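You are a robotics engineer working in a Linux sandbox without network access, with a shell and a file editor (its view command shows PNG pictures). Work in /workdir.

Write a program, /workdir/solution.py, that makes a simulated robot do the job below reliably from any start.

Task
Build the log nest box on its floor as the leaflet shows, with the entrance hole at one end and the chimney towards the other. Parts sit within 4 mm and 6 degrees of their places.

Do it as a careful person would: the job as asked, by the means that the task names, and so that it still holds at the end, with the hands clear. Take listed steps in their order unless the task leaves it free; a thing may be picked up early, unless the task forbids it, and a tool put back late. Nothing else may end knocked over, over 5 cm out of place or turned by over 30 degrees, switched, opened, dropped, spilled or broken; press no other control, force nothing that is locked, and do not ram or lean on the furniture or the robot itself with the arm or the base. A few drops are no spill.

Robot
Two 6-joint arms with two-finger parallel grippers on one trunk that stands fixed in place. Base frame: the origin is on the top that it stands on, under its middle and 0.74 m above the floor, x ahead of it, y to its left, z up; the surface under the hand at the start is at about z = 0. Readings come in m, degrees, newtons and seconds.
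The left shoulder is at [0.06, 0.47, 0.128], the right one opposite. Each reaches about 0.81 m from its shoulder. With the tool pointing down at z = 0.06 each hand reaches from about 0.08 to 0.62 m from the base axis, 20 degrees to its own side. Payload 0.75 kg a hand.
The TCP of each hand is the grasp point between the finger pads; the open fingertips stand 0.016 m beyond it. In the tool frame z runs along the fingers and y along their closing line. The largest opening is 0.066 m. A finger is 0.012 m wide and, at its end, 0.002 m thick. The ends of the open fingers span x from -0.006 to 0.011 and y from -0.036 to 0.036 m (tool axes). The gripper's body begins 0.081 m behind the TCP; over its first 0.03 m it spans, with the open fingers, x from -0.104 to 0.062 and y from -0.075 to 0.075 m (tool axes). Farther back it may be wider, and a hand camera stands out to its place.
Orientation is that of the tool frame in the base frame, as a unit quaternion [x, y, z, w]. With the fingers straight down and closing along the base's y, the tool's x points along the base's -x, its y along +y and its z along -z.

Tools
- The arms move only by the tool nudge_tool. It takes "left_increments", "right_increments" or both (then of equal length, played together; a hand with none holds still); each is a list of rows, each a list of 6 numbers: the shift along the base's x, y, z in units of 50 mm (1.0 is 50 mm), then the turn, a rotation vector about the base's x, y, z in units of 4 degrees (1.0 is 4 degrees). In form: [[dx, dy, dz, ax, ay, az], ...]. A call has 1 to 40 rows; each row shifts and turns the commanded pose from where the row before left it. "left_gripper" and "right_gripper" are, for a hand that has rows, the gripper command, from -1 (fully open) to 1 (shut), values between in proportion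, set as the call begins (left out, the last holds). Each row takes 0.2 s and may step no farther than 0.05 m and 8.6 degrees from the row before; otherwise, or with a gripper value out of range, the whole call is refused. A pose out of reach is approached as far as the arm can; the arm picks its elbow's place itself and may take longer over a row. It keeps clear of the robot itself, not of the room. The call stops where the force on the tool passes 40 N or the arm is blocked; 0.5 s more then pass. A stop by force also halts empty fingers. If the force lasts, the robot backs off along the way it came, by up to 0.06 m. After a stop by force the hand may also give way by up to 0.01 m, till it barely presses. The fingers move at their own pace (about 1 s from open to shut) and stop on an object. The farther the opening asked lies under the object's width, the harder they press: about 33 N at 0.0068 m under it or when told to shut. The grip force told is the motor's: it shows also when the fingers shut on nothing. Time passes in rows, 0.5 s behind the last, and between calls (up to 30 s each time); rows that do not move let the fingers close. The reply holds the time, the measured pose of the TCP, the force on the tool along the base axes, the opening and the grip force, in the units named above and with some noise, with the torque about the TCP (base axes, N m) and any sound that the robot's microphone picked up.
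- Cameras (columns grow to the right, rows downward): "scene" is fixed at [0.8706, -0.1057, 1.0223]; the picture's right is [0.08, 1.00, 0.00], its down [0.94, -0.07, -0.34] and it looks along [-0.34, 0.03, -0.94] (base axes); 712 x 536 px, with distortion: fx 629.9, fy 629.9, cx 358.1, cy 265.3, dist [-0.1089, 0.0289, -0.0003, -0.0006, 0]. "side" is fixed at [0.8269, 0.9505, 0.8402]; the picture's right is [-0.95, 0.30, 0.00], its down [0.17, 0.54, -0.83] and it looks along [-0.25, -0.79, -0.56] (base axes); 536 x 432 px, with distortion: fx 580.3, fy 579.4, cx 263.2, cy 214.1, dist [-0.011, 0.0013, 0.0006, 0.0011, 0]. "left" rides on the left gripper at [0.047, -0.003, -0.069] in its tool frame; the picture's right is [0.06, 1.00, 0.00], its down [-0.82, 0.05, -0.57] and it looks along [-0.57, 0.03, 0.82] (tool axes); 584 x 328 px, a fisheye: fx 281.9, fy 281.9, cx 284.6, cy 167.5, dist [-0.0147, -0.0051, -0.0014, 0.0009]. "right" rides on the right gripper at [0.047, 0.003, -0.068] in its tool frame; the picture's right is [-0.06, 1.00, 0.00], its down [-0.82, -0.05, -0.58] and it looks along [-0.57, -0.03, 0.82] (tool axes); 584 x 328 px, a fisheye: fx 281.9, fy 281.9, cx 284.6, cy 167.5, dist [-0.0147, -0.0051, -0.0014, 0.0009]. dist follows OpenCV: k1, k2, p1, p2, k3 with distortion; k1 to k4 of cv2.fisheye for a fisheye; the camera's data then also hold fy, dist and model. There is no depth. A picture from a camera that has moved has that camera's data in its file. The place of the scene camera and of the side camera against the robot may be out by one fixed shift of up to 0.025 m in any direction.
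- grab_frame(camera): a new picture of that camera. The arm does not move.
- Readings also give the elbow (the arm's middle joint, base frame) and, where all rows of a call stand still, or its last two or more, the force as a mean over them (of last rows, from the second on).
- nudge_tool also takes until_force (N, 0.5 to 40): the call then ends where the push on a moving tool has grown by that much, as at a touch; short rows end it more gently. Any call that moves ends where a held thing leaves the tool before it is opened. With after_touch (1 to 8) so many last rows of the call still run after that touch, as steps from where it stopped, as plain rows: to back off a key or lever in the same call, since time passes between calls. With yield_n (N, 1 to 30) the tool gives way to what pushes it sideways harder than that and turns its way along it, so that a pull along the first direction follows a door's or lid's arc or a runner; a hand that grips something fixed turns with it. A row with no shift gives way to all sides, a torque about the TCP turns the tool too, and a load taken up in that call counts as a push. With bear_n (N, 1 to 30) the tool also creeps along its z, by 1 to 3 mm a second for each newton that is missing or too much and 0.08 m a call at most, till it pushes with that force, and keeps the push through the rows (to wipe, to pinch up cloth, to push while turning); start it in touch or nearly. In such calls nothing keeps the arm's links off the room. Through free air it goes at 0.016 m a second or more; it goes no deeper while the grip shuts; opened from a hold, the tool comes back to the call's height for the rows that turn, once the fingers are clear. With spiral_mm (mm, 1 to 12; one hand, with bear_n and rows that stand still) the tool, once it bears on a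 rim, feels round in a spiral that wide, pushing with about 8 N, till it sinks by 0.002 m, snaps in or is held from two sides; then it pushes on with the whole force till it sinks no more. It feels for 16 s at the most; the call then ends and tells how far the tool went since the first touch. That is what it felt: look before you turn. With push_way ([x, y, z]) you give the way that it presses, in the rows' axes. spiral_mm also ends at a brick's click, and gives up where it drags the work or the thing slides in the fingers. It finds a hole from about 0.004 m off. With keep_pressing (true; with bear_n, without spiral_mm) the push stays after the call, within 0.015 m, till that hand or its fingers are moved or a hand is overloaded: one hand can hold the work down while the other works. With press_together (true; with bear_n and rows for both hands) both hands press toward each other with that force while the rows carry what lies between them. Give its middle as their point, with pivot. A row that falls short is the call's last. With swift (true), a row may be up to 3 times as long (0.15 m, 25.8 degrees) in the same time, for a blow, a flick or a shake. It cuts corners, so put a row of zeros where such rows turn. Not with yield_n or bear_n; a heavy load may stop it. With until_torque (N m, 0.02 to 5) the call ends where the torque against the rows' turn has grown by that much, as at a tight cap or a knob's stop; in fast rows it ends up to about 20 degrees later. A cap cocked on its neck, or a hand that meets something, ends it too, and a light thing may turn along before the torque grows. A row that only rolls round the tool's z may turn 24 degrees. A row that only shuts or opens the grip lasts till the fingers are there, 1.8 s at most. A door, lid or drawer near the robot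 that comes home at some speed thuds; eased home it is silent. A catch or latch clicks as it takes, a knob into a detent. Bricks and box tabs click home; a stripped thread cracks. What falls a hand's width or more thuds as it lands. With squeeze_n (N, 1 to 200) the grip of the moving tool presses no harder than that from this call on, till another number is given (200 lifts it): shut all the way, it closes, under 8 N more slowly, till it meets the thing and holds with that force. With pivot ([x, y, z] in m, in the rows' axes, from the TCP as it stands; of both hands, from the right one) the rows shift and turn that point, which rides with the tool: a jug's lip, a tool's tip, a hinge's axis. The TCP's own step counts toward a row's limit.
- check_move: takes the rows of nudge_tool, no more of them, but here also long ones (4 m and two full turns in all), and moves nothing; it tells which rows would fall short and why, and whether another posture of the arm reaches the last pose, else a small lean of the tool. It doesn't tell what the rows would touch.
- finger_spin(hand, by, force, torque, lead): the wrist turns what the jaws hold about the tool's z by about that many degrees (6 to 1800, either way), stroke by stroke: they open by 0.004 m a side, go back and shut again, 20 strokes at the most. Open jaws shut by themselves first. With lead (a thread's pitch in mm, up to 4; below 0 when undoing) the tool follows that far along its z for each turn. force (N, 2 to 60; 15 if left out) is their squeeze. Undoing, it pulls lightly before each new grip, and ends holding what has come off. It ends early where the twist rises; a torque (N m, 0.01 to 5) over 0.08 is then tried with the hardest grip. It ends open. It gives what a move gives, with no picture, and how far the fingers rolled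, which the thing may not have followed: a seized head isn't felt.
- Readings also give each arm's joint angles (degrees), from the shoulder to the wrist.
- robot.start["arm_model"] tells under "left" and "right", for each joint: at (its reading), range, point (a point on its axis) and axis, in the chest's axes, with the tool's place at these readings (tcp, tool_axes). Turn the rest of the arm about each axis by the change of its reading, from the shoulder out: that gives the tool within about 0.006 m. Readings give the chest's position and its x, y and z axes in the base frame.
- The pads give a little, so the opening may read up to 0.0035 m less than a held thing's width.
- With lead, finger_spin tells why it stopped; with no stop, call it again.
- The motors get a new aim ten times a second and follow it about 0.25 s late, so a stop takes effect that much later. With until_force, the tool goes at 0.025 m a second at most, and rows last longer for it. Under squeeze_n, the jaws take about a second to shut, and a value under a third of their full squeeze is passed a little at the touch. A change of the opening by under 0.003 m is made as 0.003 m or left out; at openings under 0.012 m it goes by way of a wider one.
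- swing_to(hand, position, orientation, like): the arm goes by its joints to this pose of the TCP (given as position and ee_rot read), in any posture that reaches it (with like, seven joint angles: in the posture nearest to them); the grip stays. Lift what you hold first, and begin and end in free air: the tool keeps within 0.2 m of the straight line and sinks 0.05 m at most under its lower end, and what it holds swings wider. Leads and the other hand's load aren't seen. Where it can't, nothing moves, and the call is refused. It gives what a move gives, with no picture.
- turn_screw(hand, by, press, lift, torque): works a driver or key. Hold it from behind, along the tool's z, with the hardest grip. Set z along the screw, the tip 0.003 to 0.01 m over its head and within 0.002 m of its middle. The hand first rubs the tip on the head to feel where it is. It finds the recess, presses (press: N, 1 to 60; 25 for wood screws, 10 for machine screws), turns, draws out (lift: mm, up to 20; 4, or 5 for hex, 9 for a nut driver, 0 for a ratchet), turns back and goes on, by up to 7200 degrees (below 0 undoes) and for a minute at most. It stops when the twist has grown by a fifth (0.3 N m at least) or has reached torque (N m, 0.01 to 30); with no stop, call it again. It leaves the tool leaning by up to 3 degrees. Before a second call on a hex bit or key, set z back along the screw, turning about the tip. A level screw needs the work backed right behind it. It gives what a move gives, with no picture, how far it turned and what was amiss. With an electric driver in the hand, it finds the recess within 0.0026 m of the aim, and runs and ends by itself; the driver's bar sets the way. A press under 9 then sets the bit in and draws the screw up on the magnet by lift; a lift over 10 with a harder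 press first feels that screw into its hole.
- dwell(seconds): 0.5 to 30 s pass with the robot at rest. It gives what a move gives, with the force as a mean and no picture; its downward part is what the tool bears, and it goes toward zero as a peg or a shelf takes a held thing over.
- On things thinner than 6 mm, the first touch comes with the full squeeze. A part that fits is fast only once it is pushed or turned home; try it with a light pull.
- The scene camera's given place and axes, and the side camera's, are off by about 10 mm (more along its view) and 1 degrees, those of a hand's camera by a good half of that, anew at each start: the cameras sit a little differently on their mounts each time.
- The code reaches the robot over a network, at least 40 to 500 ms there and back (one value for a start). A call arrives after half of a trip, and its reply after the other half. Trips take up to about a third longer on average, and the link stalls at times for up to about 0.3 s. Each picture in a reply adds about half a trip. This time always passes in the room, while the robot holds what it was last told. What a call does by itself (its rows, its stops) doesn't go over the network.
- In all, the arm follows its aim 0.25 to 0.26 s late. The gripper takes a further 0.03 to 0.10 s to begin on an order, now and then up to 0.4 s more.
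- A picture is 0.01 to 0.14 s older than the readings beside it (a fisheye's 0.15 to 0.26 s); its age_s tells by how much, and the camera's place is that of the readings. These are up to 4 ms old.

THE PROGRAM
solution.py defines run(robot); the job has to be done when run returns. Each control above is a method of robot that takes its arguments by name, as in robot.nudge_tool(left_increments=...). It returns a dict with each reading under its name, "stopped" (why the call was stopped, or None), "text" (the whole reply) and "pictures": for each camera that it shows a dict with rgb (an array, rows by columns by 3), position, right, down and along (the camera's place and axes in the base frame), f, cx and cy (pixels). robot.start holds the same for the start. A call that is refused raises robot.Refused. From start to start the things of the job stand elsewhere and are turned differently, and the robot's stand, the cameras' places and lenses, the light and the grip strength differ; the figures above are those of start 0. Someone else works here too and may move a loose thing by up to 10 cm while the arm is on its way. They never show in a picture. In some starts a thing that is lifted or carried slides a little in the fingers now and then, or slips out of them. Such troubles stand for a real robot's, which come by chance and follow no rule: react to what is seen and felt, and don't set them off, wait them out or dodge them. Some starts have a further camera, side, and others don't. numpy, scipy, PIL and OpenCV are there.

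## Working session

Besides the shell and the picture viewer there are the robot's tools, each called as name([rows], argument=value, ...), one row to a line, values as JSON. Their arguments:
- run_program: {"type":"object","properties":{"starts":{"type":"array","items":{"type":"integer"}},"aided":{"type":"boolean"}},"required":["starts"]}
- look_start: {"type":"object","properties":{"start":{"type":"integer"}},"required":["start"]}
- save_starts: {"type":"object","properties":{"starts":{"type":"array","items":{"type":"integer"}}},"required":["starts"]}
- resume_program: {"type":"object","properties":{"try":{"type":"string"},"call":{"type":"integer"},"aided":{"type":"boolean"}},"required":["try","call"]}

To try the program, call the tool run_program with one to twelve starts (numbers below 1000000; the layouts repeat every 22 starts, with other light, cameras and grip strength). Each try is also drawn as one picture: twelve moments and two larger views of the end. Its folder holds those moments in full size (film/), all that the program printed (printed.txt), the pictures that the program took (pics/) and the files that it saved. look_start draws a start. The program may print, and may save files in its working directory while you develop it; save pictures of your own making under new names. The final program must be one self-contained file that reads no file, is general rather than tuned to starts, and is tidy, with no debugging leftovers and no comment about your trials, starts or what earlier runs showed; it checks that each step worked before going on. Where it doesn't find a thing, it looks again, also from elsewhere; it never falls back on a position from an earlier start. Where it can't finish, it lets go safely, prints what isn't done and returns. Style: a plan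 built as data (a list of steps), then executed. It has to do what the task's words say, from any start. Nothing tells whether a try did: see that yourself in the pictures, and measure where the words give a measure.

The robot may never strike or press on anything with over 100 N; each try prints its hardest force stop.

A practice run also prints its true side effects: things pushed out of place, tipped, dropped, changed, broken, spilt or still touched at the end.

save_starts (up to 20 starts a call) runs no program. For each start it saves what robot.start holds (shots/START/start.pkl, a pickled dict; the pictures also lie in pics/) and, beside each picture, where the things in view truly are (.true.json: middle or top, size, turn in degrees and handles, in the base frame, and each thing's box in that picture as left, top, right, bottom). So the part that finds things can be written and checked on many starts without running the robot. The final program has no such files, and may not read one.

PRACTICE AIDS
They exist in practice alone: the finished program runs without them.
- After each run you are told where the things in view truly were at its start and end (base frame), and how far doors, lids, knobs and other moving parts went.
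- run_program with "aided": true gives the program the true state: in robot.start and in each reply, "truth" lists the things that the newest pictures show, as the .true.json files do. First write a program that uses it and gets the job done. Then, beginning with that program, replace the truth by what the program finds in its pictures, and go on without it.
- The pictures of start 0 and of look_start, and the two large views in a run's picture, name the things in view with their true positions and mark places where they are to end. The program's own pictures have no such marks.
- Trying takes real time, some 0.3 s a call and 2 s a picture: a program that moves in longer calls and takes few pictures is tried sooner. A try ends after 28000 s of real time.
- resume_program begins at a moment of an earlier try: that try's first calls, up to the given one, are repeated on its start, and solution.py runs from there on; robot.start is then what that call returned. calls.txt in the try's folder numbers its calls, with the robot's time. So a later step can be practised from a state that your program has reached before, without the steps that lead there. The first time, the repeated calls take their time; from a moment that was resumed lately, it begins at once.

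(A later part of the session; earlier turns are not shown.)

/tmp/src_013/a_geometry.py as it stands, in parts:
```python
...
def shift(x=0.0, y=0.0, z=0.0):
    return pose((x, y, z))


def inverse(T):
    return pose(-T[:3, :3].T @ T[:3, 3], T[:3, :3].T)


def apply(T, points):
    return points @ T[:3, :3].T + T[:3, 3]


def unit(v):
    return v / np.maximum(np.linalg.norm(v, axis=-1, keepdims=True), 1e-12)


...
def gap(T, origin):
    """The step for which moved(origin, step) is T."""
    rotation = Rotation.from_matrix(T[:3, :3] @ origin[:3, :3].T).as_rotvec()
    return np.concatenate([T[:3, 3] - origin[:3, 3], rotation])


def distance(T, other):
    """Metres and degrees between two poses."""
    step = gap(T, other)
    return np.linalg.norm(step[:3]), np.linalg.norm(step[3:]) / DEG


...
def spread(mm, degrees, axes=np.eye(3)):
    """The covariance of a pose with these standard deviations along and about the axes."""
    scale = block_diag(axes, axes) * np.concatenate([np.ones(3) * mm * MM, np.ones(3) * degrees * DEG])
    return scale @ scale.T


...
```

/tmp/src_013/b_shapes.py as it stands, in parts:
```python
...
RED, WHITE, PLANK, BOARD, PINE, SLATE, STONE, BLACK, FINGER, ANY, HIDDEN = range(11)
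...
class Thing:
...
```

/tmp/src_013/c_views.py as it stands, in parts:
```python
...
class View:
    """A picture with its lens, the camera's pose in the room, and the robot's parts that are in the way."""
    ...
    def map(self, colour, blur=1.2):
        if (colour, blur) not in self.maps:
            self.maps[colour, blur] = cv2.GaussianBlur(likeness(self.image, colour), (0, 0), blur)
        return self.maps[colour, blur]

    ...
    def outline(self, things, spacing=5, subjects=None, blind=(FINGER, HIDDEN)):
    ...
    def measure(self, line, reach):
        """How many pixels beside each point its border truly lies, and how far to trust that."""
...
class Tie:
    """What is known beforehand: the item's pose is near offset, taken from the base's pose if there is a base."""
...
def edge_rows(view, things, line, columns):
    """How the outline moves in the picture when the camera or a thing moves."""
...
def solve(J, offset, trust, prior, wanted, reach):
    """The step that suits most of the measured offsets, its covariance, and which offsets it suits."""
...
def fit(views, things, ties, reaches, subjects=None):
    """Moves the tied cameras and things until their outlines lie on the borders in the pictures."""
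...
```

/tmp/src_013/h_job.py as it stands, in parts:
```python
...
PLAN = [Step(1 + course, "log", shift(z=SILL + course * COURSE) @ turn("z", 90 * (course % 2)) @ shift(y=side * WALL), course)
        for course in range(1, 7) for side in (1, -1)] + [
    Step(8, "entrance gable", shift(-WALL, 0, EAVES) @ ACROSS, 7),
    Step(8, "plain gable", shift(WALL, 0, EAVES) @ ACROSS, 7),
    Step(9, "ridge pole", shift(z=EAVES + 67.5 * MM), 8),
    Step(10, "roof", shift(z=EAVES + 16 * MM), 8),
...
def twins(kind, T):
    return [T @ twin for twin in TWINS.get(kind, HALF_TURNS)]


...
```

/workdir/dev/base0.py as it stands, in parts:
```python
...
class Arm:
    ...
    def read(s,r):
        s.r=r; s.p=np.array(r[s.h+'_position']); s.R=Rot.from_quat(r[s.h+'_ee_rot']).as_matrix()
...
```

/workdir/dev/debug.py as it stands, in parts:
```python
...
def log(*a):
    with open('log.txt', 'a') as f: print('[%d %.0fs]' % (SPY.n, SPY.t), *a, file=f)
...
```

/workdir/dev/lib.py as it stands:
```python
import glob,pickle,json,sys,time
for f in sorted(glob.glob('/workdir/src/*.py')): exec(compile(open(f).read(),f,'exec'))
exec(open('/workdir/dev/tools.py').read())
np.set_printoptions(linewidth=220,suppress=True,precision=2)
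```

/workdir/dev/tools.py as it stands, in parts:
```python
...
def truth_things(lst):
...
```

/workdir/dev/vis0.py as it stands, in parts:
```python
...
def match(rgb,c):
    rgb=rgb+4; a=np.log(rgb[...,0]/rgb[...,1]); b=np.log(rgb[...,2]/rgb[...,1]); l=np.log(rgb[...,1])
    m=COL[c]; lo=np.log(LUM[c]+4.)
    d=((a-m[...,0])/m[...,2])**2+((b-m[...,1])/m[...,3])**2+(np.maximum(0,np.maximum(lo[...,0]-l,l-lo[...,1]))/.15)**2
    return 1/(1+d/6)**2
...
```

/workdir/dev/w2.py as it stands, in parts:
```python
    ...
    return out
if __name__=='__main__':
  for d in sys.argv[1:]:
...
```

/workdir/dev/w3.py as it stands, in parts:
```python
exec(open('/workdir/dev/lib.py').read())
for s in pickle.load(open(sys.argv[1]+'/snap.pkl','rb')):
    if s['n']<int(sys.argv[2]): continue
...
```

```bash
cd /workdir && sed -n '388,392p' runs/013_start42/calls.txt | cut -c1-400; python3 - <<'E'
import pickle,numpy as np
np.set_printoptions(linewidth=200,suppress=True,precision=2)
st,t=pickle.load(open('runs/013_start42/tape.pkl','rb'))
for i in (387,388,389,392,393,394,395):
    n,k,r=t[i]
    print(i+1,n,{a:(np.array(b).shape if isinstance(b,list) else b) for a,b in k.items()},r.get('time'),r.get('stopped'))
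    print('   L',r.get('left_position'),r.get('left_joint angles'),'R',r.get('right_position'),r.get('right_joint angles'), [x for x in r if x not in st])
print(np.array(t[389][1]['left_increments']))
print(st['arm_model']['left']['range'], st['arm_model']['left']['at'])
E
```

```text
388 671.0 s nudge_tool
389 671.1 s grab_frame
390 675.4 s nudge_tool
391 675.6 s grab_frame
392 675.8 s grab_frame
388 nudge_tool {'right_increments': (20, 6)} 671.0 None
   L [0.2939, 0.6657, 0.2761] [-40.3, -15.9, 0.0, 98.2, 0.6, 88.3, 0.4] R [0.2988, -0.0132, 0.3262] [84.7, 31.1, 0.0, 59.3, -82.4, 98.4, -4.2] ["right joints allow a turn about the tool's z of"]
389 grab_frame {'camera': 'right'} None None
   L None None R None None ['taken']
390 nudge_tool {'left_increments': (33, 6), 'left_gripper': -0.3939393939393938} 675.4 None
   L [0.1794, 0.5628, 0.429] [-17.8, -53.6, 0.0, 98.6, -15.0, 90.3, 15.8] R [0.2984, -0.0136, 0.3278] [84.8, 31.0, 0.0, 59.2, -82.4, 98.4, -4.2] ['left hand out of reach, approached as far as the arm can', "left joints allow a turn about the tool's z of"]
393 nudge_tool {'left_increments': (5, 6)} 676.9 None
   L [0.1786, 0.5618, 0.4297] [-16.4, -53.8, 0.0, 98.6, -15.8, 90.5, 16.6] R [0.2983, -0.0136, 0.3282] [84.8, 30.9, 0.0, 59.2, -82.4, 98.4, -4.2] ['left hand out of reach, approached as far as the arm can', "left joints allow a turn about the tool's z of"]
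394 nudge_tool {'left_increments': (3, 6)} 678.1 None
   L [0.176, 0.5601, 0.4279] [-15.8, -54.0, 0.0, 98.6, -16.1, 91.5, 16.8] R [0.2983, -0.0139, 0.3286] [84.8, 30.9, 0.0, 59.1, -82.4, 98.4, -4.2] ["left joints allow a turn about the tool's z of"]
395 nudge_tool {'left_increments': (3, 6)} 679.3 None
   L [0.1734, 0.558, 0.4268] [-17.3, -54.1, 0.0, 98.4, -14.5, 92.1, 15.6] R [0.2983, -0.0139, 0.3289] [84.8, 30.9, 0.0, 59.1, -82.4, 98.4, -4.2] ["left joints allow a turn about the tool's z of"]
396 nudge_tool {'left_increments': (3, 6)} 680.9 None
   L [0.171, 0.5514, 0.4283] [-51.7, -55.1, 0.0, 98.4, 10.5, 91.6, -7.9] R [0.2982, -0.014, 0.3292] [84.8, 30.9, 0.0, 59.1, -82.4, 98.4, -4.2] ["left joints allow a turn about the tool's z of"]
[[-0.07 -0.06  0.17  0.26 -0.32 -0.  ]
 [-0.2  -0.18  0.45  0.7  -0.84 -0.01]
 [-0.36 -0.33  0.65  1.09 -1.31 -0.02]
 [-0.42 -0.37  0.59  1.09 -1.31 -0.02]
 [-0.47 -0.41  0.52  1.09 -1.31 -0.03]
 [-0.49 -0.43  0.42  1.05 -1.26 -0.03]
 [-0.3  -0.27  0.21  0.61 -0.74 -0.02]
 [-0.09 -0.08  0.06  0.17 -0.21 -0.  ]
 [ 0.    0.    0.    0.    0.    0.  ]
 [ 0.12 -0.03  0.04 -0.38 -0.25 -0.1 ]
 [ 0.32 -0.11  0.11 -1.06 -0.61 -0.26]
 [ 0.5  -0.23  0.16 -1.74 -0.76 -0.38]
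 [ 0.49 -0.31  0.15 -1.82 -0.51 -0.36]
 [ 0.46 -0.39  0.13 -1.87 -0.26 -0.35]
 [ 0.43 -0.46  0.11 -1.89  0.   -0.33]
 [ 0.38 -0.54  0.09 -1.87  0.26 -0.32]
 [ 0.32 -0.61  0.07 -1.81  0.51 -0.31]
 [ 0.25 -0.67  0.05 -1.73  0.76 -0.3 ]
 [ 0.17 -0.72  0.03 -1.61  0.99 -0.29]
 [ 0.08 -0.77  0.01 -1.46  1.2  -0.29]
 [-0.02 -0.8  -0.01 -1.29  1.39 -0.29]
 [-0.13 -0.82 -0.03 -1.09  1.56 -0.29]
 [-0.24 -0.83 -0.05 -0.87  1.7  -0.29]
 [-0.35 -0.82 -0.08 -0.64  1.81 -0.29]
 [-0.44 -0.76 -0.09 -0.38  1.81 -0.29]
 [-0.31 -0.43 -0.06 -0.11  1.08 -0.17]
 [-0.09 -0.12 -0.02 -0.02  0.31 -0.05]
 [ 0.    0.    0.    0.    0.    0.  ]
 [ 0.11 -0.12 -0.21  0.26  0.24 -0.  ]
 [ 0.28 -0.31 -0.58  0.7   0.65 -0.  ]
 [ 0.23 -0.25 -0.53  0.62  0.57 -0.  ]
 [ 0.06 -0.07 -0.16  0.18  0.16 -0.  ]
 [ 0.    0.    0.    0.    0.    0.  ]]
[[-175.0, 175.0], [-104.0, 70.0], [0.0, 0.0], [2.0, 178.0], [-175.0, 175.0], [-105.0, 126.0], [-175.0, 175.0]] [55.11, 34.67, 0.0, 39.23, 0.01, 107.4, 54.68]
```

```bash
cd /workdir && cat > dev/w4.py <<'E'
# drift of each part from its place (true, and estimated) when placed and at the end
import sys,re,numpy as np
np.set_printoptions(linewidth=200,suppress=True,precision=1)
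def dev(kind,p):
    if kind=='ridge pole': return p[:2]
    return np.array([v-56*np.sign(v)*(abs(v)>30) for v in p[:2]])
for d in sys.argv[1:]:
    rows=[]
    for l in open(d+'/log.txt'):
        m=re.match(r'\[(\d+) .*truth ([a-z ]+) \[(.*?)\] (\S+) est err \[(.*?)\]',l)
        if m and m[2]!='floor': rows.append((int(m[1]),m[2],np.array(m[3].split(),float),np.array(m[5].split(),float)))
    last=rows[-1][0]
    end=sorted([r for r in rows if r[0]==last],key=lambda r:r[2][2]); mid=[r for r in rows if r[0]!=last]
    f=lambda v:'%+.0f%+.0f'%tuple(v+0.001)
    print(d[-8:],'placed',' '.join(f(dev(r[1],r[2])) for r in mid))
    print(d[-8:],'esterr',' '.join(f(r[3][:2]) for r in mid))
    print(d[-8:],'end   ',' '.join(f(dev(r[1],r[2])) for r in end))
    print(d[-8:],'enderr',' '.join(f(r[3][:2]) for r in end)); print()
E
python3 dev/w4.py runs/013_start{25,34,4,6,9,11,16}
```

```text
_start25 placed +0+0 -1-1 -1-1 -1+0 +0+1 -1+0 -1+0 -1-1 +0-1 -1-1 +1+0 +0+0 -1+0 -1+0 -2+1
_start25 esterr -0-0 +1+1 +1+0 +1+0 +1-1 +0+0 +1+0 +0+1 +1+2 +1+2 +0-0 +0+1 +1-0 +1+0 +1+0
_start25 end    -1+0 +0+0 -1+0 +0+0 -1+0 -1+0 +0+0 -1-1 +0+0 +0+0 +0+0 -1+0 -1+0 +0-1 -1+0
_start25 enderr +1+0 -0+0 +1+1 -0+1 +1+1 +0+0 -0+1 +1+1 +0+0 +0+0 +1+0 +1+1 +1+1 +1+2 +1+2

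_start34 placed +0+0 +1+0 +0+0 +0+0 +0-1 -1-1 +0-1 -1-1 -1-2 -1-2 -1-1 +0-3 -1-1 -1-2 -2-4
_start34 esterr +0+0 -0+1 +0-0 +0-0 +0+0 +1+1 +0-0 +1+1 +1+1 +0+2 +0-0 +0+1 +0+0 -0+1 +1+1
_start34 end    +0-1 -1-1 +0-1 -1-1 +0-1 +0-2 +0-2 -1-2 -1-2 -1-3 +0-3 -1-3 -1-2 +0-4 -1-4
_start34 enderr +0+2 +1+1 -0+1 +1+1 +1-0 -0+2 -0+1 +1+1 +1+0 -0+2 -2+2 +1+2 +0-1 -0-1 +1-0

3_start4 placed +0-1 +0-1 +1-1 -1-1 +0-1 -1-2 -1-1 -1-1 -2-2 -1-2 -1-2 -2-2 -3-2 -4-2 -3-3 -2-3
3_start4 esterr +0+0 +0+1 +1+0 +1+1 +0+2 +1+1 +1+1 +1+1 +1+1 +0+2 -0+1 +1+1 +2+1 +2+0 +0+1 -0+1
3_start4 end    +0-1 +0-1 +0-1 +0-1 -1-2 -1-2 -2-2 -2-2 -2-2 -2-3 -2-2 -3-2 -3-2 -2-1 -2-2
3_start4 enderr +0+0 +1+0 -0+1 -1+0 -0+1 +0+0 +1+1 +1+1 +0-0 -0+2 -1-0 -0-0 -0-0 -1-1 -1-1

3_start6 placed +0+1 +0+0 -1+0 -1+1 -2-1 -2+0 -2-1 -2-1 -3-2 -3-1 -4-1 -3-1 -3-1 -3-2 -4-2
3_start6 esterr +1+0 +1+1 +1-0 -0+0 +1+1 +0+0 +1+0 +1-0 +1+2 +1+1 +2+0 +1-0 +1-0 -0+1 +0+1
3_start6 end    +0+0 +0+0 -1+0 -1+0 -1-1 -1-1 -2-1 -2-1 -2-2 -2-2 -3-2 -3-2 -3-1 -2-2 -4-1
3_start6 enderr +1+1 +0+1 +0+0 +0+0 +0+0 -0+1 +1+0 +1+0 +1+1 +0+2 -1+1 -0+1 -0+0 -1+1 -0-1

3_start9 placed +0+0 +0+1 +0-1 +0+0 +0+0 +0-1 +1-1 -2-1 -1+0 -1-1 +0-1 -2-1 +0+1 -1-1 -1+0
3_start9 esterr -0+0 +0-1 +1+0 -1-0 +0-0 -0+1 -1+1 +0+1 +0+0 -1+0 +0+0 -0+0 -0-1 -0+1 +1-0
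3_start9 end    +0+0 +0+0 +1+0 -1+0 +0+0 -1+0 +0+0 -2+0 -1-1 -1+1 +0+0 -2+0 -1+1 -1+0 -1+1
3_start9 enderr +0+1 +0+0 -0+1 +1+0 +0+1 +1+1 -0+1 +1-0 -0+1 +1-0 +1+1 +1+1 +1+1 +1+1 +1+1

_start11 placed +0+0 +1+0 +1+0 +1+0 +0-1 +0-1 +0-1 +0-1 -1-1 -1-1 -1-1 +0-1 -1-2 +0-2 +0+0
_start11 esterr -0+3 -0+0 -0-1 +0-0 +1+1 +0+1 -1+1 +0+0 +1+1 +0+0 -0-0 -0+1 +1+0 -0+0 +0+0
_start11 end    +1-1 +1-1 +1-1 +1-1 +1-1 +1+0 +0-1 +0-1 +0-1 +0-1 +0-1 +0-1 -1-1 +0+0 +0+0
_start11 enderr -0+0 -1+1 -1+1 +0+1 -1-0 -1-0 +0+0 -1+1 -0+1 -1+0 -0-0 -0+0 +1+1 +0+0 +0+0

_start16 placed +0+0 +0+0 -1+0 -1-1 -2-1 -1+0 -1+0 -1-1 -1-1 -1+0 -1+0 -2-1 -1-1 -1-1 -1+3
_start16 esterr +0+1 -0-0 +1-0 +1+1 +1+2 -0+0 +0-0 -0+1 +1+1 -0+0 +1+0 +1-0 +2-1 +1-0 +2-4
_start16 end    -1+1 -1+0 -1+1 +0+1 -1+2 -1+0 -2+1 +0+1 +0+1 +0+3 -1+2 +1+3 +0+2 +1+4 -1+3
_start16 enderr +1-1 +1+0 +1-1 -0-1 +0-3 +0-0 +2-1 -1-1 -0-1 -0-3 +1-4 -1-4 +1-2 +0-4 +1-3
```

```bash
cd /workdir && export OMP_NUM_THREADS=1; cat dev/replay.py; time ( (for s in 25 34 4 9; do python3 dev/snap.py runs/013_start$s | tail -1; done) & (for s in 6 11 16; do python3 dev/snap.py runs/013_start$s | tail -1; done); wait )
```

```text
exec(open('/workdir/dev/lib.py').read())
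class End(BaseException): pass
class Replay:
    class Refused(Exception): pass
    def __init__(s,d,stop=1e9):
        s.d=d; s.start,s.tape=pickle.load(open(d+'/tape.pkl','rb')); s.n=0; s.stop=stop; s.files=sorted((f for f in glob.glob(d+'/pics/*.png') if '/000_' not in f),key=lambda f:int(f.split('/')[-1].split('_')[0])); s.k=0
    def __getattr__(s,name):
        def call(**k):
            if s.n>=min(len(s.tape),s.stop): raise End()
            n,k0,r=s.tape[s.n]; s.n+=1
            if n!=name or k.get('camera')!=k0.get('camera'): raise End(f'diverged at {s.n}: {n} {name}')
            r=dict(r)
            if r.get('pictures'): r['pictures']={c:{**p,'rgb':cv2.imread(s.files[s.k])[...,::-1]} for c,p in r['pictures'].items()}; s.k+=1
            return r
        return call
runs/013_start25 532 533 149
runs/013_start6 626 627 166
runs/013_start34 594 595 161
runs/013_start11 608 609 164
runs/013_start16 631 632 167
runs/013_start4 749 750 202
runs/013_start9 582 583 160
real	9m22.330s
user	15m40.145s
sys	0m7.907s
```

```bash
cd /workdir && export OMP_NUM_THREADS=1; cat > dev/x1.py <<'E'
# truth-anchored residuals of the floor's edges, camera fitted to the other parts
exec(open('/workdir/dev/lib.py').read())
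def mkview(a):
    v=View({**a['pic'],'rgb':cv2.imread(a['file'])[...,::-1]},a['balance']); v.T=a['post']
    v.screens=[Thing(*t) for t in a['screens']]; v.riding=[Thing(*t) for t in a['riding']]; return v
def truthworld(s):
    tr=truth_things(s['truth']); kinds=[p[0] for p in s['pre']]; F=s['post'][kinds.index('floor')]; tf=[t for t in tr if t.kind=='floor']
    if not tf: return None
    TF=min(twins('floor',tf[0].T),key=lambda T:distance(T,F)[1]); M=F@inverse(TF); th=[]; ok=[]
    for p,T in zip(s['pre'],s['post']):
        c=[t for t in tr if t.kind==p[0]]; t=min(c,key=lambda t:np.linalg.norm((M@t.T-T)[:3,3])) if c else None
        good=t is not None and not p[4] and np.linalg.norm((M@t.T-T)[:3,3])<.008
        if good:
            X=min(twins(p[0],M@t.T),key=lambda X:distance(X,T)[1]); good=distance(X,T)[1]<3
        th.append(Thing(p[0],X if good else T)); ok.append(good)
    return th,ok
if __name__=='__main__':
  R=[]
  for d in sys.argv[1:]:
    for s in pickle.load(open(d+'/snap.pkl','rb'))[10::2]:
        w=truthworld(s)
        if not w: continue
        th,ok=w; fl=[t for t in th if t.kind=='floor'][0]; sub=[t for t,o in zip(th,ok) if o and t is not fl]
        if len(sub)<4: continue
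        for side,a in s['arms'].items():
            v=mkview(a); sup=fit([v],th,[Tie(v,v.T,spread(3,1))],(3,2,2),sub+[fl])
            if sup[v].found<80: continue
            L=v.outline(th,4,sub+[fl]); o,t=v.measure(L,3); mm=o/np.linalg.norm(L.pull,axis=1)*1e3
            for i in np.flatnonzero(t>.3):
                T=th[L.owner[i]].T; p=apply(inverse(T),L.point[i])*1e3
                R.append((d[-2:],th[L.owner[i]].kind,*p,*(unit(L.pull[i])@T[:3,:3]),*(L.ray[i]@T[:3,:3]),L.before[i],L.after[i],o[i],mm[i],L.depth[i]))
  pickle.dump(R,open('/tmp/res_%s.pkl'%sys.argv[1][-2:],'wb')); print(len(R))
E
python3 dev/x1.py runs/013_start{25,34,4,9} & python3 dev/x1.py runs/013_start{16,11,6}; wait
cat > dev/x2.py <<'E'
import pickle,glob,numpy as np,collections
R=sum((pickle.load(open(f,'rb')) for f in glob.glob('/tmp/res_*.pkl')),[])
N='RED WHITE PLANK BOARD PINE SLATE STONE BLACK FINGER ANY HIDDEN'.split(); G=collections.defaultdict(list)
for r in R:
    d,k,x,y,z,nx,ny,nz,rx,ry,rz,b,a,o,mm,dep=r
    if k=='floor':
        cls='slab-bottom' if z<.5 else 'slab-top' if abs(z-17.6)<.2 and max(abs(x),abs(y))>93 else 'slab-vert' if max(abs(x),abs(y))>93 else 'sill'
    else: cls=k[-5:]
    s=1 if b<a else -1
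    G[cls,N[min(a,b)],N[max(a,b)]].append((s*o,s*mm,dep))
for k in sorted(G):
    v=np.array(G[k])
    if len(v)>400: print(k,len(v),'px %.2f sd %.2f  mm %.2f | near px %.2f far px %.2f'%(np.median(v[:,0]),v[:,0].std(),np.median(v[:,1]),np.median(v[v[:,2]<.2,0]) if (v[:,2]<.2).any() else 9,np.median(v[v[:,2]>.28,0]) if (v[:,2]>.28).any() else 9))
E
python3 dev/x2.py
```

```text
64867
95910
(' pole', 'BOARD', 'PINE') 7074 px -0.01 sd 0.71  mm -0.00 | near px -0.03 far px -0.04
(' pole', 'PINE', 'SLATE') 531 px 0.05 sd 0.39  mm 0.05 | near px 0.02 far px 0.05
('gable', 'RED', 'ANY') 7060 px -0.03 sd 0.66  mm -0.03 | near px 0.03 far px -0.07
('gable', 'RED', 'BOARD') 10035 px 0.00 sd 0.70  mm 0.00 | near px 0.02 far px 0.00
('gable', 'RED', 'WHITE') 6156 px -0.08 sd 0.46  mm -0.07 | near px -0.07 far px -0.09
('gable', 'WHITE', 'ANY') 988 px -0.16 sd 0.46  mm -0.15 | near px -0.26 far px -0.11
('log', 'RED', 'ANY') 5249 px -0.10 sd 0.65  mm -0.08 | near px 0.04 far px -0.26
('log', 'RED', 'BOARD') 34880 px 0.09 sd 0.75  mm 0.05 | near px 0.09 far px 0.18
('log', 'RED', 'PLANK') 8677 px 0.15 sd 0.79  mm 0.09 | near px 0.17 far px 0.11
('log', 'RED', 'WHITE') 28707 px -0.07 sd 0.92  mm -0.06 | near px -0.09 far px -0.05
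('log', 'WHITE', 'ANY') 5958 px 0.18 sd 0.73  mm 0.17 | near px 0.22 far px 0.17
('log', 'WHITE', 'BOARD') 14831 px 0.10 sd 0.69  mm 0.07 | near px 0.24 far px -0.05
('log', 'WHITE', 'PLANK') 4920 px -0.03 sd 0.79  mm -0.03 | near px 0.02 far px -0.06
('sill', 'RED', 'PLANK') 3554 px 0.02 sd 0.40  mm 0.01 | near px 0.04 far px -0.05
('sill', 'RED', 'WHITE') 1194 px 0.09 sd 1.04  mm 0.07 | near px 0.15 far px 0.11
('sill', 'WHITE', 'PLANK') 1888 px -0.06 sd 0.98  mm -0.04 | near px -0.05 far px -0.08
('slab-bottom', 'PLANK', 'BOARD') 2000 px 0.01 sd 1.55  mm 0.01 | near px -0.08 far px -0.17
('slab-top', 'PLANK', 'ANY') 1292 px -0.02 sd 0.61  mm -0.02 | near px 0.03 far px -0.04
('slab-top', 'PLANK', 'BOARD') 11627 px 0.01 sd 0.65  mm 0.01 | near px 0.03 far px 0.01
('slab-vert', 'PLANK', 'BOARD') 891 px -0.44 sd 1.35  mm -0.47 | near px 0.03 far px -0.56
```

```bash
cd /workdir && export OMP_NUM_THREADS=1; cat > dev/x3.py <<'E'
# offset of the floor (fitted freely) against the built parts held at their true poses
__name__='x'; exec(open('/workdir/dev/x1.py').read())
for d in sys.argv[1:]:
    R=[]; E=collections.defaultdict(list)
    for s in pickle.load(open(d+'/snap.pkl','rb'))[10:]:
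        w=truthworld(s)
        if not w or len(s['arms'])<2: continue
        th,ok=w; fl=[t for t in th if t.kind=='floor'][0]; sub=[t for t,o,p in zip(th,ok,s['pre']) if o and t is not fl and p[3]]
        if len(sub)<2: continue
        vs=[mkview(a) for a in s['arms'].values()]; F=fl.T
        sup=fit(vs,th,[Tie(v,v.T,spread(1.5,.3)) for v in vs]+[Tie(fl,F,spread((3,3,.3),(.15,.15,1)))],(3,2,2),sub+[fl])
        g=gap(fl.T,F); R.append((len(sub),sup[fl].found,sup[fl].expected,*g[:2]*1e3,*np.sqrt(np.diag(sup[fl].doubt))[:2]*1e3))
        fl.T=F
        for v in vs:
            L=v.outline(th,4,[fl]); o,t=v.measure(L,3); mm=o/np.linalg.norm(L.pull,axis=1)*1e3
            for i in range(len(t)):
                p=apply(inverse(F),L.point[i])*1e3
                if np.abs(p[:2]).max()>93 and (p[2]<.5 or p[2]>17.4):
                    n=F[:3,:2]@(p[:2]*(np.abs(p[:2])>93)); k=np.abs(n).argmax()
                    E['+-'[int(n[k]<0)]+'xy'[k]+('b' if p[2]<.5 else 't')].append((t[i]>0,mm[i]*(1 if L.before[i]==PLANK else -1)))
    R=np.array(R); print(d[-8:],len(R))
    for lo,hi in (2,5),(5,9),(9,20):
        r=R[(R[:,0]>=lo)&(R[:,0]<hi)]; print('   parts',lo,hi,'mean',r.mean(0)[1:],'sd',r.std(0)[3:5])
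    print('   ',*['%s n%d f%.1f %.1f |'%(k,len(v),np.mean([a for a,b in v]),np.median([b for a,b in v if a] or [9])) for k,v in sorted(E.items())])
E
python3 dev/x3.py runs/013_start{25,34,4,9} > /tmp/o1 & python3 dev/x3.py runs/013_start{16,11,6} > /tmp/o2; wait; cat /tmp/o1 /tmp/o2
```

```text
_start25 74
   parts 2 5 mean [ 93.71 108.14   0.26   0.51   0.35   0.56] sd [0.39 0.59]
   parts 5 9 mean [46.65 57.53  0.04  0.29  0.71  1.15] sd [0.34 0.42]
   parts 9 20 mean [23.47 28.63  0.38  0.36  0.99  1.31] sd [0.3  0.75]
    +xb n15 f1.0 -0.5 | +xt n788 f1.0 0.1 | +yb n38 f0.3 1.2 | +yt n568 f1.0 0.4 | -xb n55 f0.7 -1.2 | -xt n1170 f0.9 -0.2 | -yb n284 f0.9 -0.8 | -yt n428 f1.0 -0.2 |
_start34 81
   parts 2 5 mean [ 92.57 101.14  -0.08   0.14   0.39   0.99] sd [0.22 0.38]
   parts 5 9 mean [34.06 39.31 -0.02  0.11  1.28  1.31] sd [0.65 0.34]
   parts 9 20 mean [16.8  20.18  0.08  0.19  1.57  1.67] sd [0.4  0.54]
    +xt n851 f1.0 0.1 | +yb n266 f0.9 0.3 | +yt n449 f1.0 0.0 | -xb n79 f0.7 0.4 | -xt n974 f1.0 -0.1 | -yt n493 f1.0 -0.1 |
3_start4 100
   parts 2 5 mean [109.   121.6    0.46   0.92   0.32   0.44] sd [0.23 0.95]
   parts 5 9 mean [44.   51.85  0.7   0.74  0.5   0.46] sd [0.49 0.29]
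   parts 9 20 mean [17.2  20.43  0.16 -0.08  1.53  1.59] sd [0.52 0.64]
    +xb n9 f1.0 1.8 | +xt n596 f1.0 0.2 | +yb n170 f0.9 0.2 | +yt n739 f0.9 0.6 | -xb n122 f0.9 -0.4 | -xt n1322 f0.9 -0.4 | -yb n52 f1.0 -1.3 | -yt n707 f1.0 -0.5 |
3_start9 80
   parts 2 5 mean [101.31 113.5   -0.16  -0.32   0.34   0.53] sd [0.87 0.86]
   parts 5 9 mean [51.95 60.53 -0.32 -0.5   0.51  0.61] sd [0.76 1.08]
   parts 9 20 mean [33.96 43.38  0.09  0.03  1.04  0.85] sd [0.48 0.99]
    +xb n203 f1.0 -1.8 | +xt n852 f1.0 -0.1 | +yb n478 f0.7 -0.4 | +yt n847 f1.0 0.2 | -xb n130 f0.5 -1.7 | -xt n1073 f1.0 0.0 | -yb n543 f1.0 -0.6 | -yt n583 f1.0 0.2 |
_start16 79
   parts 2 5 mean [ 94.72 110.72   0.13   0.58   0.46   0.37] sd [0.75 0.48]
   parts 5 9 mean [49.06 54.88 -0.16  0.2   0.61  0.77] sd [0.46 0.53]
   parts 9 20 mean [13.04 15.58  0.17 -0.06  1.75  2.06] sd [0.43 0.42]
    +xt n1103 f1.0 -0.2 | +yb n65 f0.8 0.7 | +yt n729 f1.0 0.6 | -xb n54 f0.6 -0.4 | -xt n979 f1.0 0.2 | -yt n414 f1.0 -0.0 |
_start11 81
   parts 2 5 mean [102.64 113.41  -0.32  -0.2    0.3    0.48] sd [0.38 1.23]
   parts 5 9 mean [52.31 68.81  0.26  0.42  0.5   1.3 ] sd [0.39 1.17]
   parts 9 20 mean [29.21 33.65 -0.09  0.73  1.02  1.09] sd [0.6  1.51]
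    +xb n24 f1.0 1.1 | +xt n1378 f1.0 -0.2 | +yb n409 f0.8 1.2 | +yt n501 f1.0 -0.1 | -xb n8 f1.0 0.9 | -xt n1508 f1.0 0.2 | -yb n267 f0.8 -3.1 | -yt n530 f0.9 0.2 |
3_start6 90
   parts 2 5 mean [81.5  92.67  0.38  0.36  0.38  0.75] sd [0.26 0.33]
   parts 5 9 mean [24.5  27.56  0.3   0.11  2.01  2.02] sd [0.4  0.28]
   parts 9 20 mean [17.21 20.39  0.09 -0.51  1.48  1.7 ] sd [0.4  0.84]
    +xt n810 f1.0 0.4 | +yb n1 f1.0 -3.5 | +yt n429 f1.0 0.2 | -xb n25 f1.0 -0.0 | -xt n1248 f0.9 -0.3 | -yt n535 f1.0 -0.0 |
```

```bash
cd /workdir && export OMP_NUM_THREADS=1; cat > dev/x4.py <<'E'
# visual height of each stage against the plan (cameras and sideways places marginalised)
__name__='x'; exec(open('/workdir/dev/x1.py').read())
for d in sys.argv[1:]:
    A=np.zeros((12,12)); b=np.zeros(12); n=0
    for s in pickle.load(open(d+'/snap.pkl','rb'))[10:]:
        w=truthworld(s)
        if not w: continue
        th,ok=w; fl=[t for t in th if t.kind=='floor'][0]; stage={}
        for t,o,p in zip(th,ok,s['pre']):
            if o and p[3] and t is not fl:
                rel=inverse(fl.T)@t.T; st=min((st for st in PLAN if st.kind==t.kind),key=lambda st:abs(st.place[2,3]-rel[2,3])); stage[t]=st.stage; t.T=shift(z=st.place[2,3]-rel[2,3])@t.T
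        if len(stage)<2: continue
        vs=[mkview(a) for a in s['arms'].values()]; loose=[t for t,o,p in zip(th,ok,s['pre']) if o and not p[3]]
        ties=[Tie(v,v.T,spread(2,.4)) for v in vs]+[Tie(t,t.T,spread((.4,.4,.02),(.1,.1,.3))) for t in [fl]+list(stage)+loose]
        sub=[fl]+list(stage)+loose
        fit(vs,th,ties,(3,2),sub)
        col={t.item:slice(6*i,6*i+6) for i,t in enumerate(ties)}
        Ls=[v.outline(th,5,sub) for v in vs]; o,t=map(np.concatenate,zip(*(v.measure(L,2) for v,L in zip(vs,Ls)))); J=np.vstack([edge_rows(v,th,L,col) for v,L in zip(vs,Ls)])
        P,wv=map(np.concatenate,zip(*(x.rows(col) for x in ties))); K=np.zeros((len(o),12))
        for x,st in stage.items(): K[:,st]+=J[:,col[x]][:,2]*1e-3
        K[:,1]=J[:,col[fl]][:,2]*1e-3
        W=t/(1+(o/1.)**2); H=np.linalg.inv((J.T*W)@J+P.T@P); C=(K.T*W)@J
        A+=(K.T*W)@K-C@H@C.T; b+=(K.T*W)@o-C@H@((J.T*W)@o+P.T@wv); n+=1
    print(d[-8:],n,np.linalg.solve(A+np.eye(12)*.1,b)[1:10])
E
python3 dev/x4.py runs/013_start{25,34,4,9} > /tmp/o1 & python3 dev/x4.py runs/013_start{16,11,6} > /tmp/o2; wait; cat /tmp/o1 /tmp/o2; python3 - <<'E'
import pickle
st,t=pickle.load(open('/workdir/runs/013_start25/tape.pkl','rb'))
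for x in sorted(t[-1][2]['truth'],key=lambda x:x['centre'][2]): print({k:v for k,v in x.items() if k in('name','centre','foot_top_z','size','tilt')})
E
```

```text
_start25 125 [0.04 0.16 0.36 0.19 0.13 0.18 0.03 0.23 0.43]
_start34 136 [ 0.01  0.06  0.14  0.09  0.1   0.2  -0.02  0.16  0.29]
3_start4 178 [-0.07 -0.1   0.13  0.18  0.21 -0.01  0.14  0.24  0.44]
3_start9 136 [ 0.07  0.    0.16 -0.    0.03 -0.11 -0.19  0.32  0.22]
_start16 143 [0.23 0.18 0.21 0.17 0.35 0.12 0.06 0.32 0.41]
_start11 135 [-0.1  -0.05  0.08  0.14 -0.11 -0.06 -0.35 -0.03 -0.23]
3_start6 141 [ 0.23  0.3   0.38  0.18  0.17 -0.07 -0.14  0.25  0.52]
{'name': 'nest box floor', 'centre': [0.439, -0.069, 0.027], 'size': [0.188, 0.188, 0.03], 'tilt': 0, 'foot_top_z': [0.012, 0.042]}
{'name': 'notched log', 'centre': [0.384, -0.07, 0.042], 'size': [0.166, 0.022, 0.023], 'tilt': 0, 'foot_top_z': [0.03, 0.054]}
{'name': 'notched log', 'centre': [0.495, -0.068, 0.042], 'size': [0.166, 0.022, 0.023], 'tilt': 0, 'foot_top_z': [0.03, 0.054]}
{'name': 'notched log', 'centre': [0.441, -0.125, 0.054], 'size': [0.166, 0.022, 0.023], 'tilt': 0, 'foot_top_z': [0.042, 0.066]}
{'name': 'notched log', 'centre': [0.438, -0.013, 0.054], 'size': [0.166, 0.022, 0.023], 'tilt': 0, 'foot_top_z': [0.042, 0.066]}
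{'name': 'notched log', 'centre': [0.496, -0.068, 0.066], 'size': [0.166, 0.022, 0.023], 'tilt': 0, 'foot_top_z': [0.054, 0.077]}
{'name': 'notched log', 'centre': [0.384, -0.07, 0.066], 'size': [0.166, 0.022, 0.023], 'tilt': 0, 'foot_top_z': [0.054, 0.077]}
{'name': 'notched log', 'centre': [0.44, -0.125, 0.078], 'size': [0.166, 0.022, 0.023], 'tilt': 0, 'foot_top_z': [0.066, 0.089]}
{'name': 'notched log', 'centre': [0.439, -0.012, 0.078], 'size': [0.166, 0.022, 0.023], 'tilt': 0, 'foot_top_z': [0.066, 0.089]}
{'name': 'notched log', 'centre': [0.495, -0.068, 0.09], 'size': [0.166, 0.022, 0.023], 'tilt': 0, 'foot_top_z': [0.078, 0.101]}
{'name': 'notched log', 'centre': [0.383, -0.07, 0.09], 'size': [0.166, 0.022, 0.023], 'tilt': 0, 'foot_top_z': [0.078, 0.101]}
{'name': 'notched log', 'centre': [0.44, -0.125, 0.101], 'size': [0.166, 0.022, 0.023], 'tilt': 0, 'foot_top_z': [0.09, 0.113]}
{'name': 'notched log', 'centre': [0.439, -0.013, 0.101], 'size': [0.166, 0.022, 0.023], 'tilt': 0, 'foot_top_z': [0.09, 0.113]}
{'name': 'entrance gable', 'centre': [0.496, -0.068, 0.14], 'size': [0.166, 0.022, 0.076], 'tilt': 0, 'foot_top_z': [0.102, 0.178]}
{'name': 'plain gable', 'centre': [0.383, -0.069, 0.14], 'size': [0.166, 0.022, 0.076], 'tilt': 0, 'foot_top_z': [0.102, 0.178]}
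{'name': 'ridge pole', 'centre': [0.44, -0.069, 0.169], 'size': [0.024, 0.156, 0.016], 'tilt': 0, 'foot_top_z': [0.161, 0.177]}
```

```bash
cd /workdir && show(){ echo "--- $1 $2-$3"; grep '^\[' runs/013_start$1/log.txt | awk -F'[][ ]' -v a=$2 -v b=$3 '$2>=a && $2<=b' | grep -v "${4:-  move}" | sed -E 's/ +/ /g; s/ [0-9.]+s$//' | cut -c1-200; }; show 42 26 35 zzz; show 42 150 161 zzz; show 4 452 466; show 9 508 522; show 16 446 453 zzz; show 16 578 590
```

```text
--- 42 26-35
[26 88s] glance scene
[26 88s] === STEP 2 log [-56. 0. 30.]
[26 88s] > take right log 
[27 97s] move r 1 [ 106.2 68.4 -54.9 -37.1 -22.7 -106. ] err [-0.25 -0.1 -0.07 -0.02 0. -0.25]
[28 97s] look r 287/314 d[ 0.2 1. -0.2 0. -0.1 -0.2]
[29 99s] move r 1 [ 0. 2.5 0. 1. 0.2 -0.7] err [-0.09 -0.06 0.25 -0.07 -0.49 -0.19]
[30 99s] look r 193/203 d[-0.5 0.1 -0.6 -0. -0. -0.1]
[31 102s] move r 2 [ 0. 2.3 0. -0.3 0.3 0.4] err [-0.1 0.49 -0.52 -0.18 0.7 0.01]
[32 104s] move r 2 [ 0. -0.3 0. 0.7 -0.4 -0.5] err [-0.01 0.26 -1.42 0.32 1.04 -0.64]
[32 104s] TROUBLE the fingers met something on their way to the log
[32 104s] > recover
[33 106s] move r 1 [ 0. -4.9 0. 0. 0. 0. ] err [ 0. 0.35 -0.41 0.19 0.23 -0.41]
[33 106s] > park left 
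[33 106s] > park right 
[34 113s] move r 1 [-105.8 -69. 57.1 35.4 21.1 108.1] err [ 0.23 -0.5 0.51 0.16 -0.1 0.25]
[35 113s] glance scene
[35 113s] === STEP 2 log [-56. 0. 30.]
[35 113s] > take right log 
--- 42 150-161
[150 265s] move r 1 [ 0. -0.4 0. 0.4 0.4 0.4] err [ 0.02 0.31 -0.74 -0.42 0.38 -0.14]
[152 265s] look r 219/246 d[ 0. -0.1 -0.4 0. -0. -0. ] load 85/95 g[ 0.3 -0.1 0.4 -0.1 -0.4 -0.1] l 278/359 d[-0.3 -0. -0.2 -0. -0. 0. ]
[153 267s] move r 1 [ 0. 4. -7.8 -0.2 4.5 -2.9] err [-0.09 -0.21 1.11 0.34 -0.58 -0.01]
[154 268s] move r 1 [ 0. -0.4 0. -0. -0. 0.4] err [ 0.01 -0.09 -0.58 -0.19 -0.06 -0.01]
[155 269s] move r 1 [ 0. 0.4 0. 0.1 0.4 -0.2] err [-0.03 0.8 -0.64 0.16 -0.13 -0.41]
[156 271s] move r 1 [ 0. -0.5 0. -0.1 0.5 0.1] err [ 0.02 -0.92 0.13 -0.1 -0.01 0.27]
[158 271s] look r 236/275 d[-0.6 -0.6 -0.3 0.1 0.1 -0.1] load 87/99 g[ 0.2 -0. -0.3 -0.4 0.1 0.2] l 275/359 d[-0. 0.1 -0.3 0.1 0. -0. ]
[159 273s] move r 1 [ 0. 0.9 0. -0.3 -0.2 -0.1] err [-0.06 0.39 -0.27 -0.1 -0.14 -0.18]
[161 273s] look r 210/237 d[-0. -0.1 0. -0. 0. -0. ] load 82/90 g[ 0.5 -0.1 -0.1 -0.4 -0.1 0.2] l 242/318 d[-0.1 0. 0.1 0. -0. 0. ]
[161 273s] TROUBLE the right arm cannot reach that far
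[161 273s] > recover
--- 4 452-466
[452 790s] look r 239/259 d[ 0.1 0.1 -0.2 -0. -0. 0. ] load 99/101 g[ 0.1 0. -0.1 -0. 0. -0. ] l 164/178 d[-0.2 -0.2 -0. 0. -0. -0. ]
[452 790s] misfit entrance gable [0.8 0.9 5.7]
[458 798s] RUB entrance gable 6 [-0.9 -1.5] sank 4.3
[460 798s] look r 246/268 d[-0.3 -0.2 -0. 0. 0. -0. ] load 102/106 g[ 0. -0.3 -0.2 0.3 0.4 -0.1] l 166/184 d[ 0.1 -0. 0.1 -0. 0. 0.1]
[460 798s] misfit entrance gable [1.6 0.6 1.8]
[460 798s] > let_go right
[461 800s] opening r 32.0 -> 32.3
[464 802s] look r 195/237 d[ 0.1 -0.3 -0.4 0. 0. -0. ] l 171/191 d[-0.1 0.1 0.1 -0. 0. -0. ]
[464 802s] misfit entrance gable [4.6 0.8 1.7]
[464 802s] === END False cpu 8
[465 802s] glance scene
[465 802s] misfit log [0.8 3.4 0.8]
[465 802s] misfit log [0.8 3.9 1. ]
[465 802s] === STEP 7 log [ 0. -56. 90.]
[465 802s] > clear_away log
[465 802s] > take left log 
[465 802s] > park right 
--- 9 508-522
[508 1032s] look l 350/353 d[-0.3 -1.1 -1.1 0.3 0. 0. ] load 400/433 g[-0.1 -0.1 -0.1 0.1 -0. -0. ] r 346/421 d[ 0.5 0.5 0.3 -0.9 -0.2 0. ]
[511 1035s] look l 361/362 d[-0.8 -1.3 -0.1 0. -0.1 0.1] load 399/427 g[-0. 0. -0.1 -0. -0.1 -0. ] r 272/381 d[ 0.8 0.1 1.2 -0.7 0.1 -0. ] MOVED floor [-0.1 3.6 0. 0. -0. 0.2] MOVED log [-0.2 3.7 0. 0
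[514 1040s] look l 365/368 d[ 0.8 -0.1 -0. 0.1 0.1 -0. ] load 402/440 g[-0. -0. 0. 0. -0. 0.] r 282/394 d[-0.4 0.1 0.7 -0.3 -0. 0. ]
[515 1045s] LOWER roof [ 0.5 0.5 19.3 0.5 1. 18.1] -> [ 0.3 -0.6 3.1 0.3 -1. 2.4]
[517 1045s] look l 362/373 d[-0. -0.5 -0. -0. -0.1 0.1] load 367/422 g[ 0.1 0.1 0. -0. 0.1 -0. ] r 253/369 d[ 0.1 0.4 0.4 -0.2 0.1 -0. ]
[517 1045s] misfit roof [0.3 0.2 3.2]
[517 1045s] > let_go left
[518 1049s] opening l 38.0 -> 38.5
[521 1052s] look l 378/385 d[ 1. -0.8 -0.4 -0.1 0. 0.1] r 277/369 d[-0.4 0.3 0. -0. -0. 0. ] MOVED roof [ 1. -7. -4.4 -1.3 0.4 -0.6]
[521 1052s] misfit roof [1.2 7.1 2. ]
[521 1052s] === END False cpu 10
[522 1052s] glance scene
[522 1052s] === STEP 10 roof [ 0. 0. 106.]
[522 1052s] > take right roof 
[522 1052s] > park left 
--- 16 446-453
[446 800s] glance scene
[446 800s] === STEP 9 ridge pole [ 0. 0. 157.5]
[446 800s] > take right ridge pole 
[446 800s] > park left 
[447 809s] move l 1 [101.1 -15.3 7.6 0.6 39.8 -3.6] err [-0.55 -0.63 0.66 0.18 0.1 -0.33]
[448 814s] move r 2 [ 11.6 34. -30. -3.7 -18.1 -77.4] err [-0.04 -0.3 0.62 -0.18 -0.59 -0.06]
[449 814s] look r 176/192 d[-0.3 0.7 -1.1 0.1 0. 0.1]
[450 816s] move r 1 [ 0. 2.5 0. 0.4 -0.2 -0.2] err [ 0.04 0.02 -0. 0.01 -0.37 0.03]
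[451 816s] look r 151/176 d[-0.4 0.3 -0. 0.1 -0.1 0.1]
[452 820s] move r 2 [ 0. 2.3 0. -0.1 0.1 0.1] err [-0.09 0.98 -1.68 0.07 1.12 0.1 ]
[453 822s] move r 2 [ 0. -0.2 0. 0.3 0.2 -0.3] err [-0.01 0.3 -1.4 -0.08 0.78 -0.03]
[453 822s] TROUBLE the fingers met something on their way to the ridge pole
[453 822s] > recover
--- 16 578-590
[579 1060s] look r 373/391 d[ 0.2 0. -0.3 0. -0. 0.1] l 213/250 d[-0. -0. 0.1 -0. 0. -0. ]
[579 1060s] misfit roof [0.9 1.1 0.1]
[579 1060s] === END True cpu 11
[581 1060s] glance scene
[581 1060s] === STEP 11 chimney [ 40.2 0. 217.6]
[581 1060s] > take left chimney 
[583 1070s] look l 135/136 d[ 0.8 -0.5 -0. 0. -0.1 0. ]
[585 1073s] look l 168/178 d[-0.2 -0.1 0.1 0. 0. 0. ]
[588 1079s] opening l 0.0 -> 25.0
[590 1081s] look l 174/187 d[-0. -0. -0. 0. 0. -0.] load 69/82 g[-0.3 0.1 0.9 0.3 -1.7 -0.4]
[590 1081s] > put_down left
```

```bash
cd /workdir && grep -hE "RUB|LOWER ridge|misfit ridge" runs/013_start6/log.txt | sed -E 's/ +/ /g' | tail -32; grep -h RUB runs/013_start*/log.txt | sed -E 's/^\[[^]]*\] //; s/ +/ /g' | awk '{printf "%s; ", $0} END{print ""}' | sed 's/RUB //g'
```

```text
[57 138s] RUB log 12 [-2.5 1.8] sank 3.8
[89 175s] RUB log 5 [-1.7 0. ] sank 4.2
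[163 291s] RUB log 3 [0.9 1.5] sank 3.5
[194 329s] RUB log 1 [0. 0.] sank 3.4
[405 601s] RUB entrance gable 4 [-0.8 1.5] sank 5.3
[470 708s] LOWER ridge pole [ 2. 1. 15.2 1.9 1.1 12.1] -> [ 0. -0.4 -1.9 -0. 0.2 -3.9]
[472 708s] misfit ridge pole [0.7 1. 3.8]
[484 724s] RUB ridge pole 12 [-2.5 1.8] sank 3.7
[486 724s] misfit ridge pole [0.5 2.3 6.7]
[491 733s] LOWER ridge pole [ 1.9 1.1 17.6 1.8 1.7 13.3] -> [-0.4 0.1 3.1 -0.5 0.6 -0.6]
[493 733s] misfit ridge pole [0.2 0.7 4.1]
[497 739s] RUB ridge pole 4 [-0.8 1.5] sank 4.1
[499 739s] misfit ridge pole [1.2 1.9 6.2]
[506 750s] LOWER ridge pole [ 0.8 0.2 14.2 0.8 0.2 13.9] -> [-1. 1.1 8.9 -1. 1.5 8.3]
[508 750s] misfit ridge pole [0.7 0.8 9.2]
[509 752s] RUB ridge pole 1 [0. 0.] sank 4.9
[511 752s] misfit ridge pole [0.4 0.6 8.5]
[519 764s] LOWER ridge pole [ 0.7 2.8 15.2 0.7 2.8 12.9] -> [ 0.5 -0.6 -2. 0.5 -0.4 -2.3]
[521 764s] misfit ridge pole [1.1 1.2 4.1]
[525 770s] RUB ridge pole 4 [-0.8 1.5] sank 3.3
[527 770s] misfit ridge pole [0.5 2. 5.7]
[542 796s] LOWER ridge pole [ 0.6 2.9 14. 0.6 2.4 11.4] -> [-0.7 -0.1 -0.2 -0.7 0.3 -1.4]
[544 796s] misfit ridge pole [0.6 1.7 0.8]
[545 799s] LOWER ridge pole [ 0.6 -1.7 9.4 0.6 0. 8.2] -> [-0.5 0. 1.8 -0.5 0.1 0.9]
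[547 799s] misfit ridge pole [0.4 1.6 1.8]
[551 804s] misfit ridge pole [1.5 0.9 0.9]
log 6 [-0.9 -1.5] sank 3.9; log 3 [0.9 1.5] sank 3.6; log 1 [0. 0.] sank 4.7; log 17 None sank 0.6; log 17 None sank 1.1; ridge pole 1 [0. 0.] sank 5.9; ridge pole 1 [0. 0.] sank 11.4; log 5 [-1.7 0. ] sank 3.9; log 1 [0. 0.] sank 3.0; log 17 None sank 0.2; log 1 [0. 0.] sank 3.7; ridge pole 17 None sank 0.7; ridge pole 6 [-0.9 -1.5] sank 2.8; chimney 1 [0. 0.] sank 10.5; log 3 [0.9 1.5] sank 3.4; log 2 [1.7 0. ] sank 3.0; roof 3 [0.9 1.5] sank 5.1; log 13 [-3.1 0. ] sank 4.5; log 5 [-1.7 0. ] sank 4.6; log 5 [-1.7 0. ] sank 4.3; entrance gable 4 [-0.8 1.5] sank 2.9; ridge pole 1 [0. 0.] sank 3.6; ridge pole 11 [-1. 2.9] sank 4.5; chimney 9 [2.5 1.8] sank 3.9; log 4 [-0.8 1.5] sank 3.5; log 3 [0.9 1.5] sank 4.0; entrance gable 6 [-0.9 -1.5] sank 4.3; log 1 [0. 0.] sank 2.9; entrance gable 6 [-0.9 -1.5] sank 2.7; chimney 1 [0. 0.] sank 4.3; chimney 4 [-0.8 1.5] sank 2.8; chimney 3 [0.9 1.5] sank 2.8; chimney 1 [0. 0.] sank 10.7; log 6 [-0.9 -1.5] sank 5.2; log 6 [-0.9 -1.5] sank 4.8; log 6 [-0.9 -1.5] sank 3.9; log 4 [-0.8 1.5] sank 4.4; log 12 [-2.5 1.8] sank 3.8; log 5 [-1.7 0. ] sank 4.2; log 3 [0.9 1.5] sank 3.5; log 1 [0. 0.] sank 3.4; entrance gable 4 [-0.8 1.5] sank 5.3; ridge pole 12 [-2.5 1.8] sank 3.7; ridge pole 4 [-0.8 1.5] sank 4.1; ridge pole 1 [0. 0.] sank 4.9; ridge pole 4 [-0.8 1.5] sank 3.3; log 6 [-0.9 -1.5] sank 4.1; log 5 [-1.7 0. ] sank 3.8; log 3 [0.9 1.5] sank 3.1; log 3 [0.9 1.5] sank 4.8; 
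```

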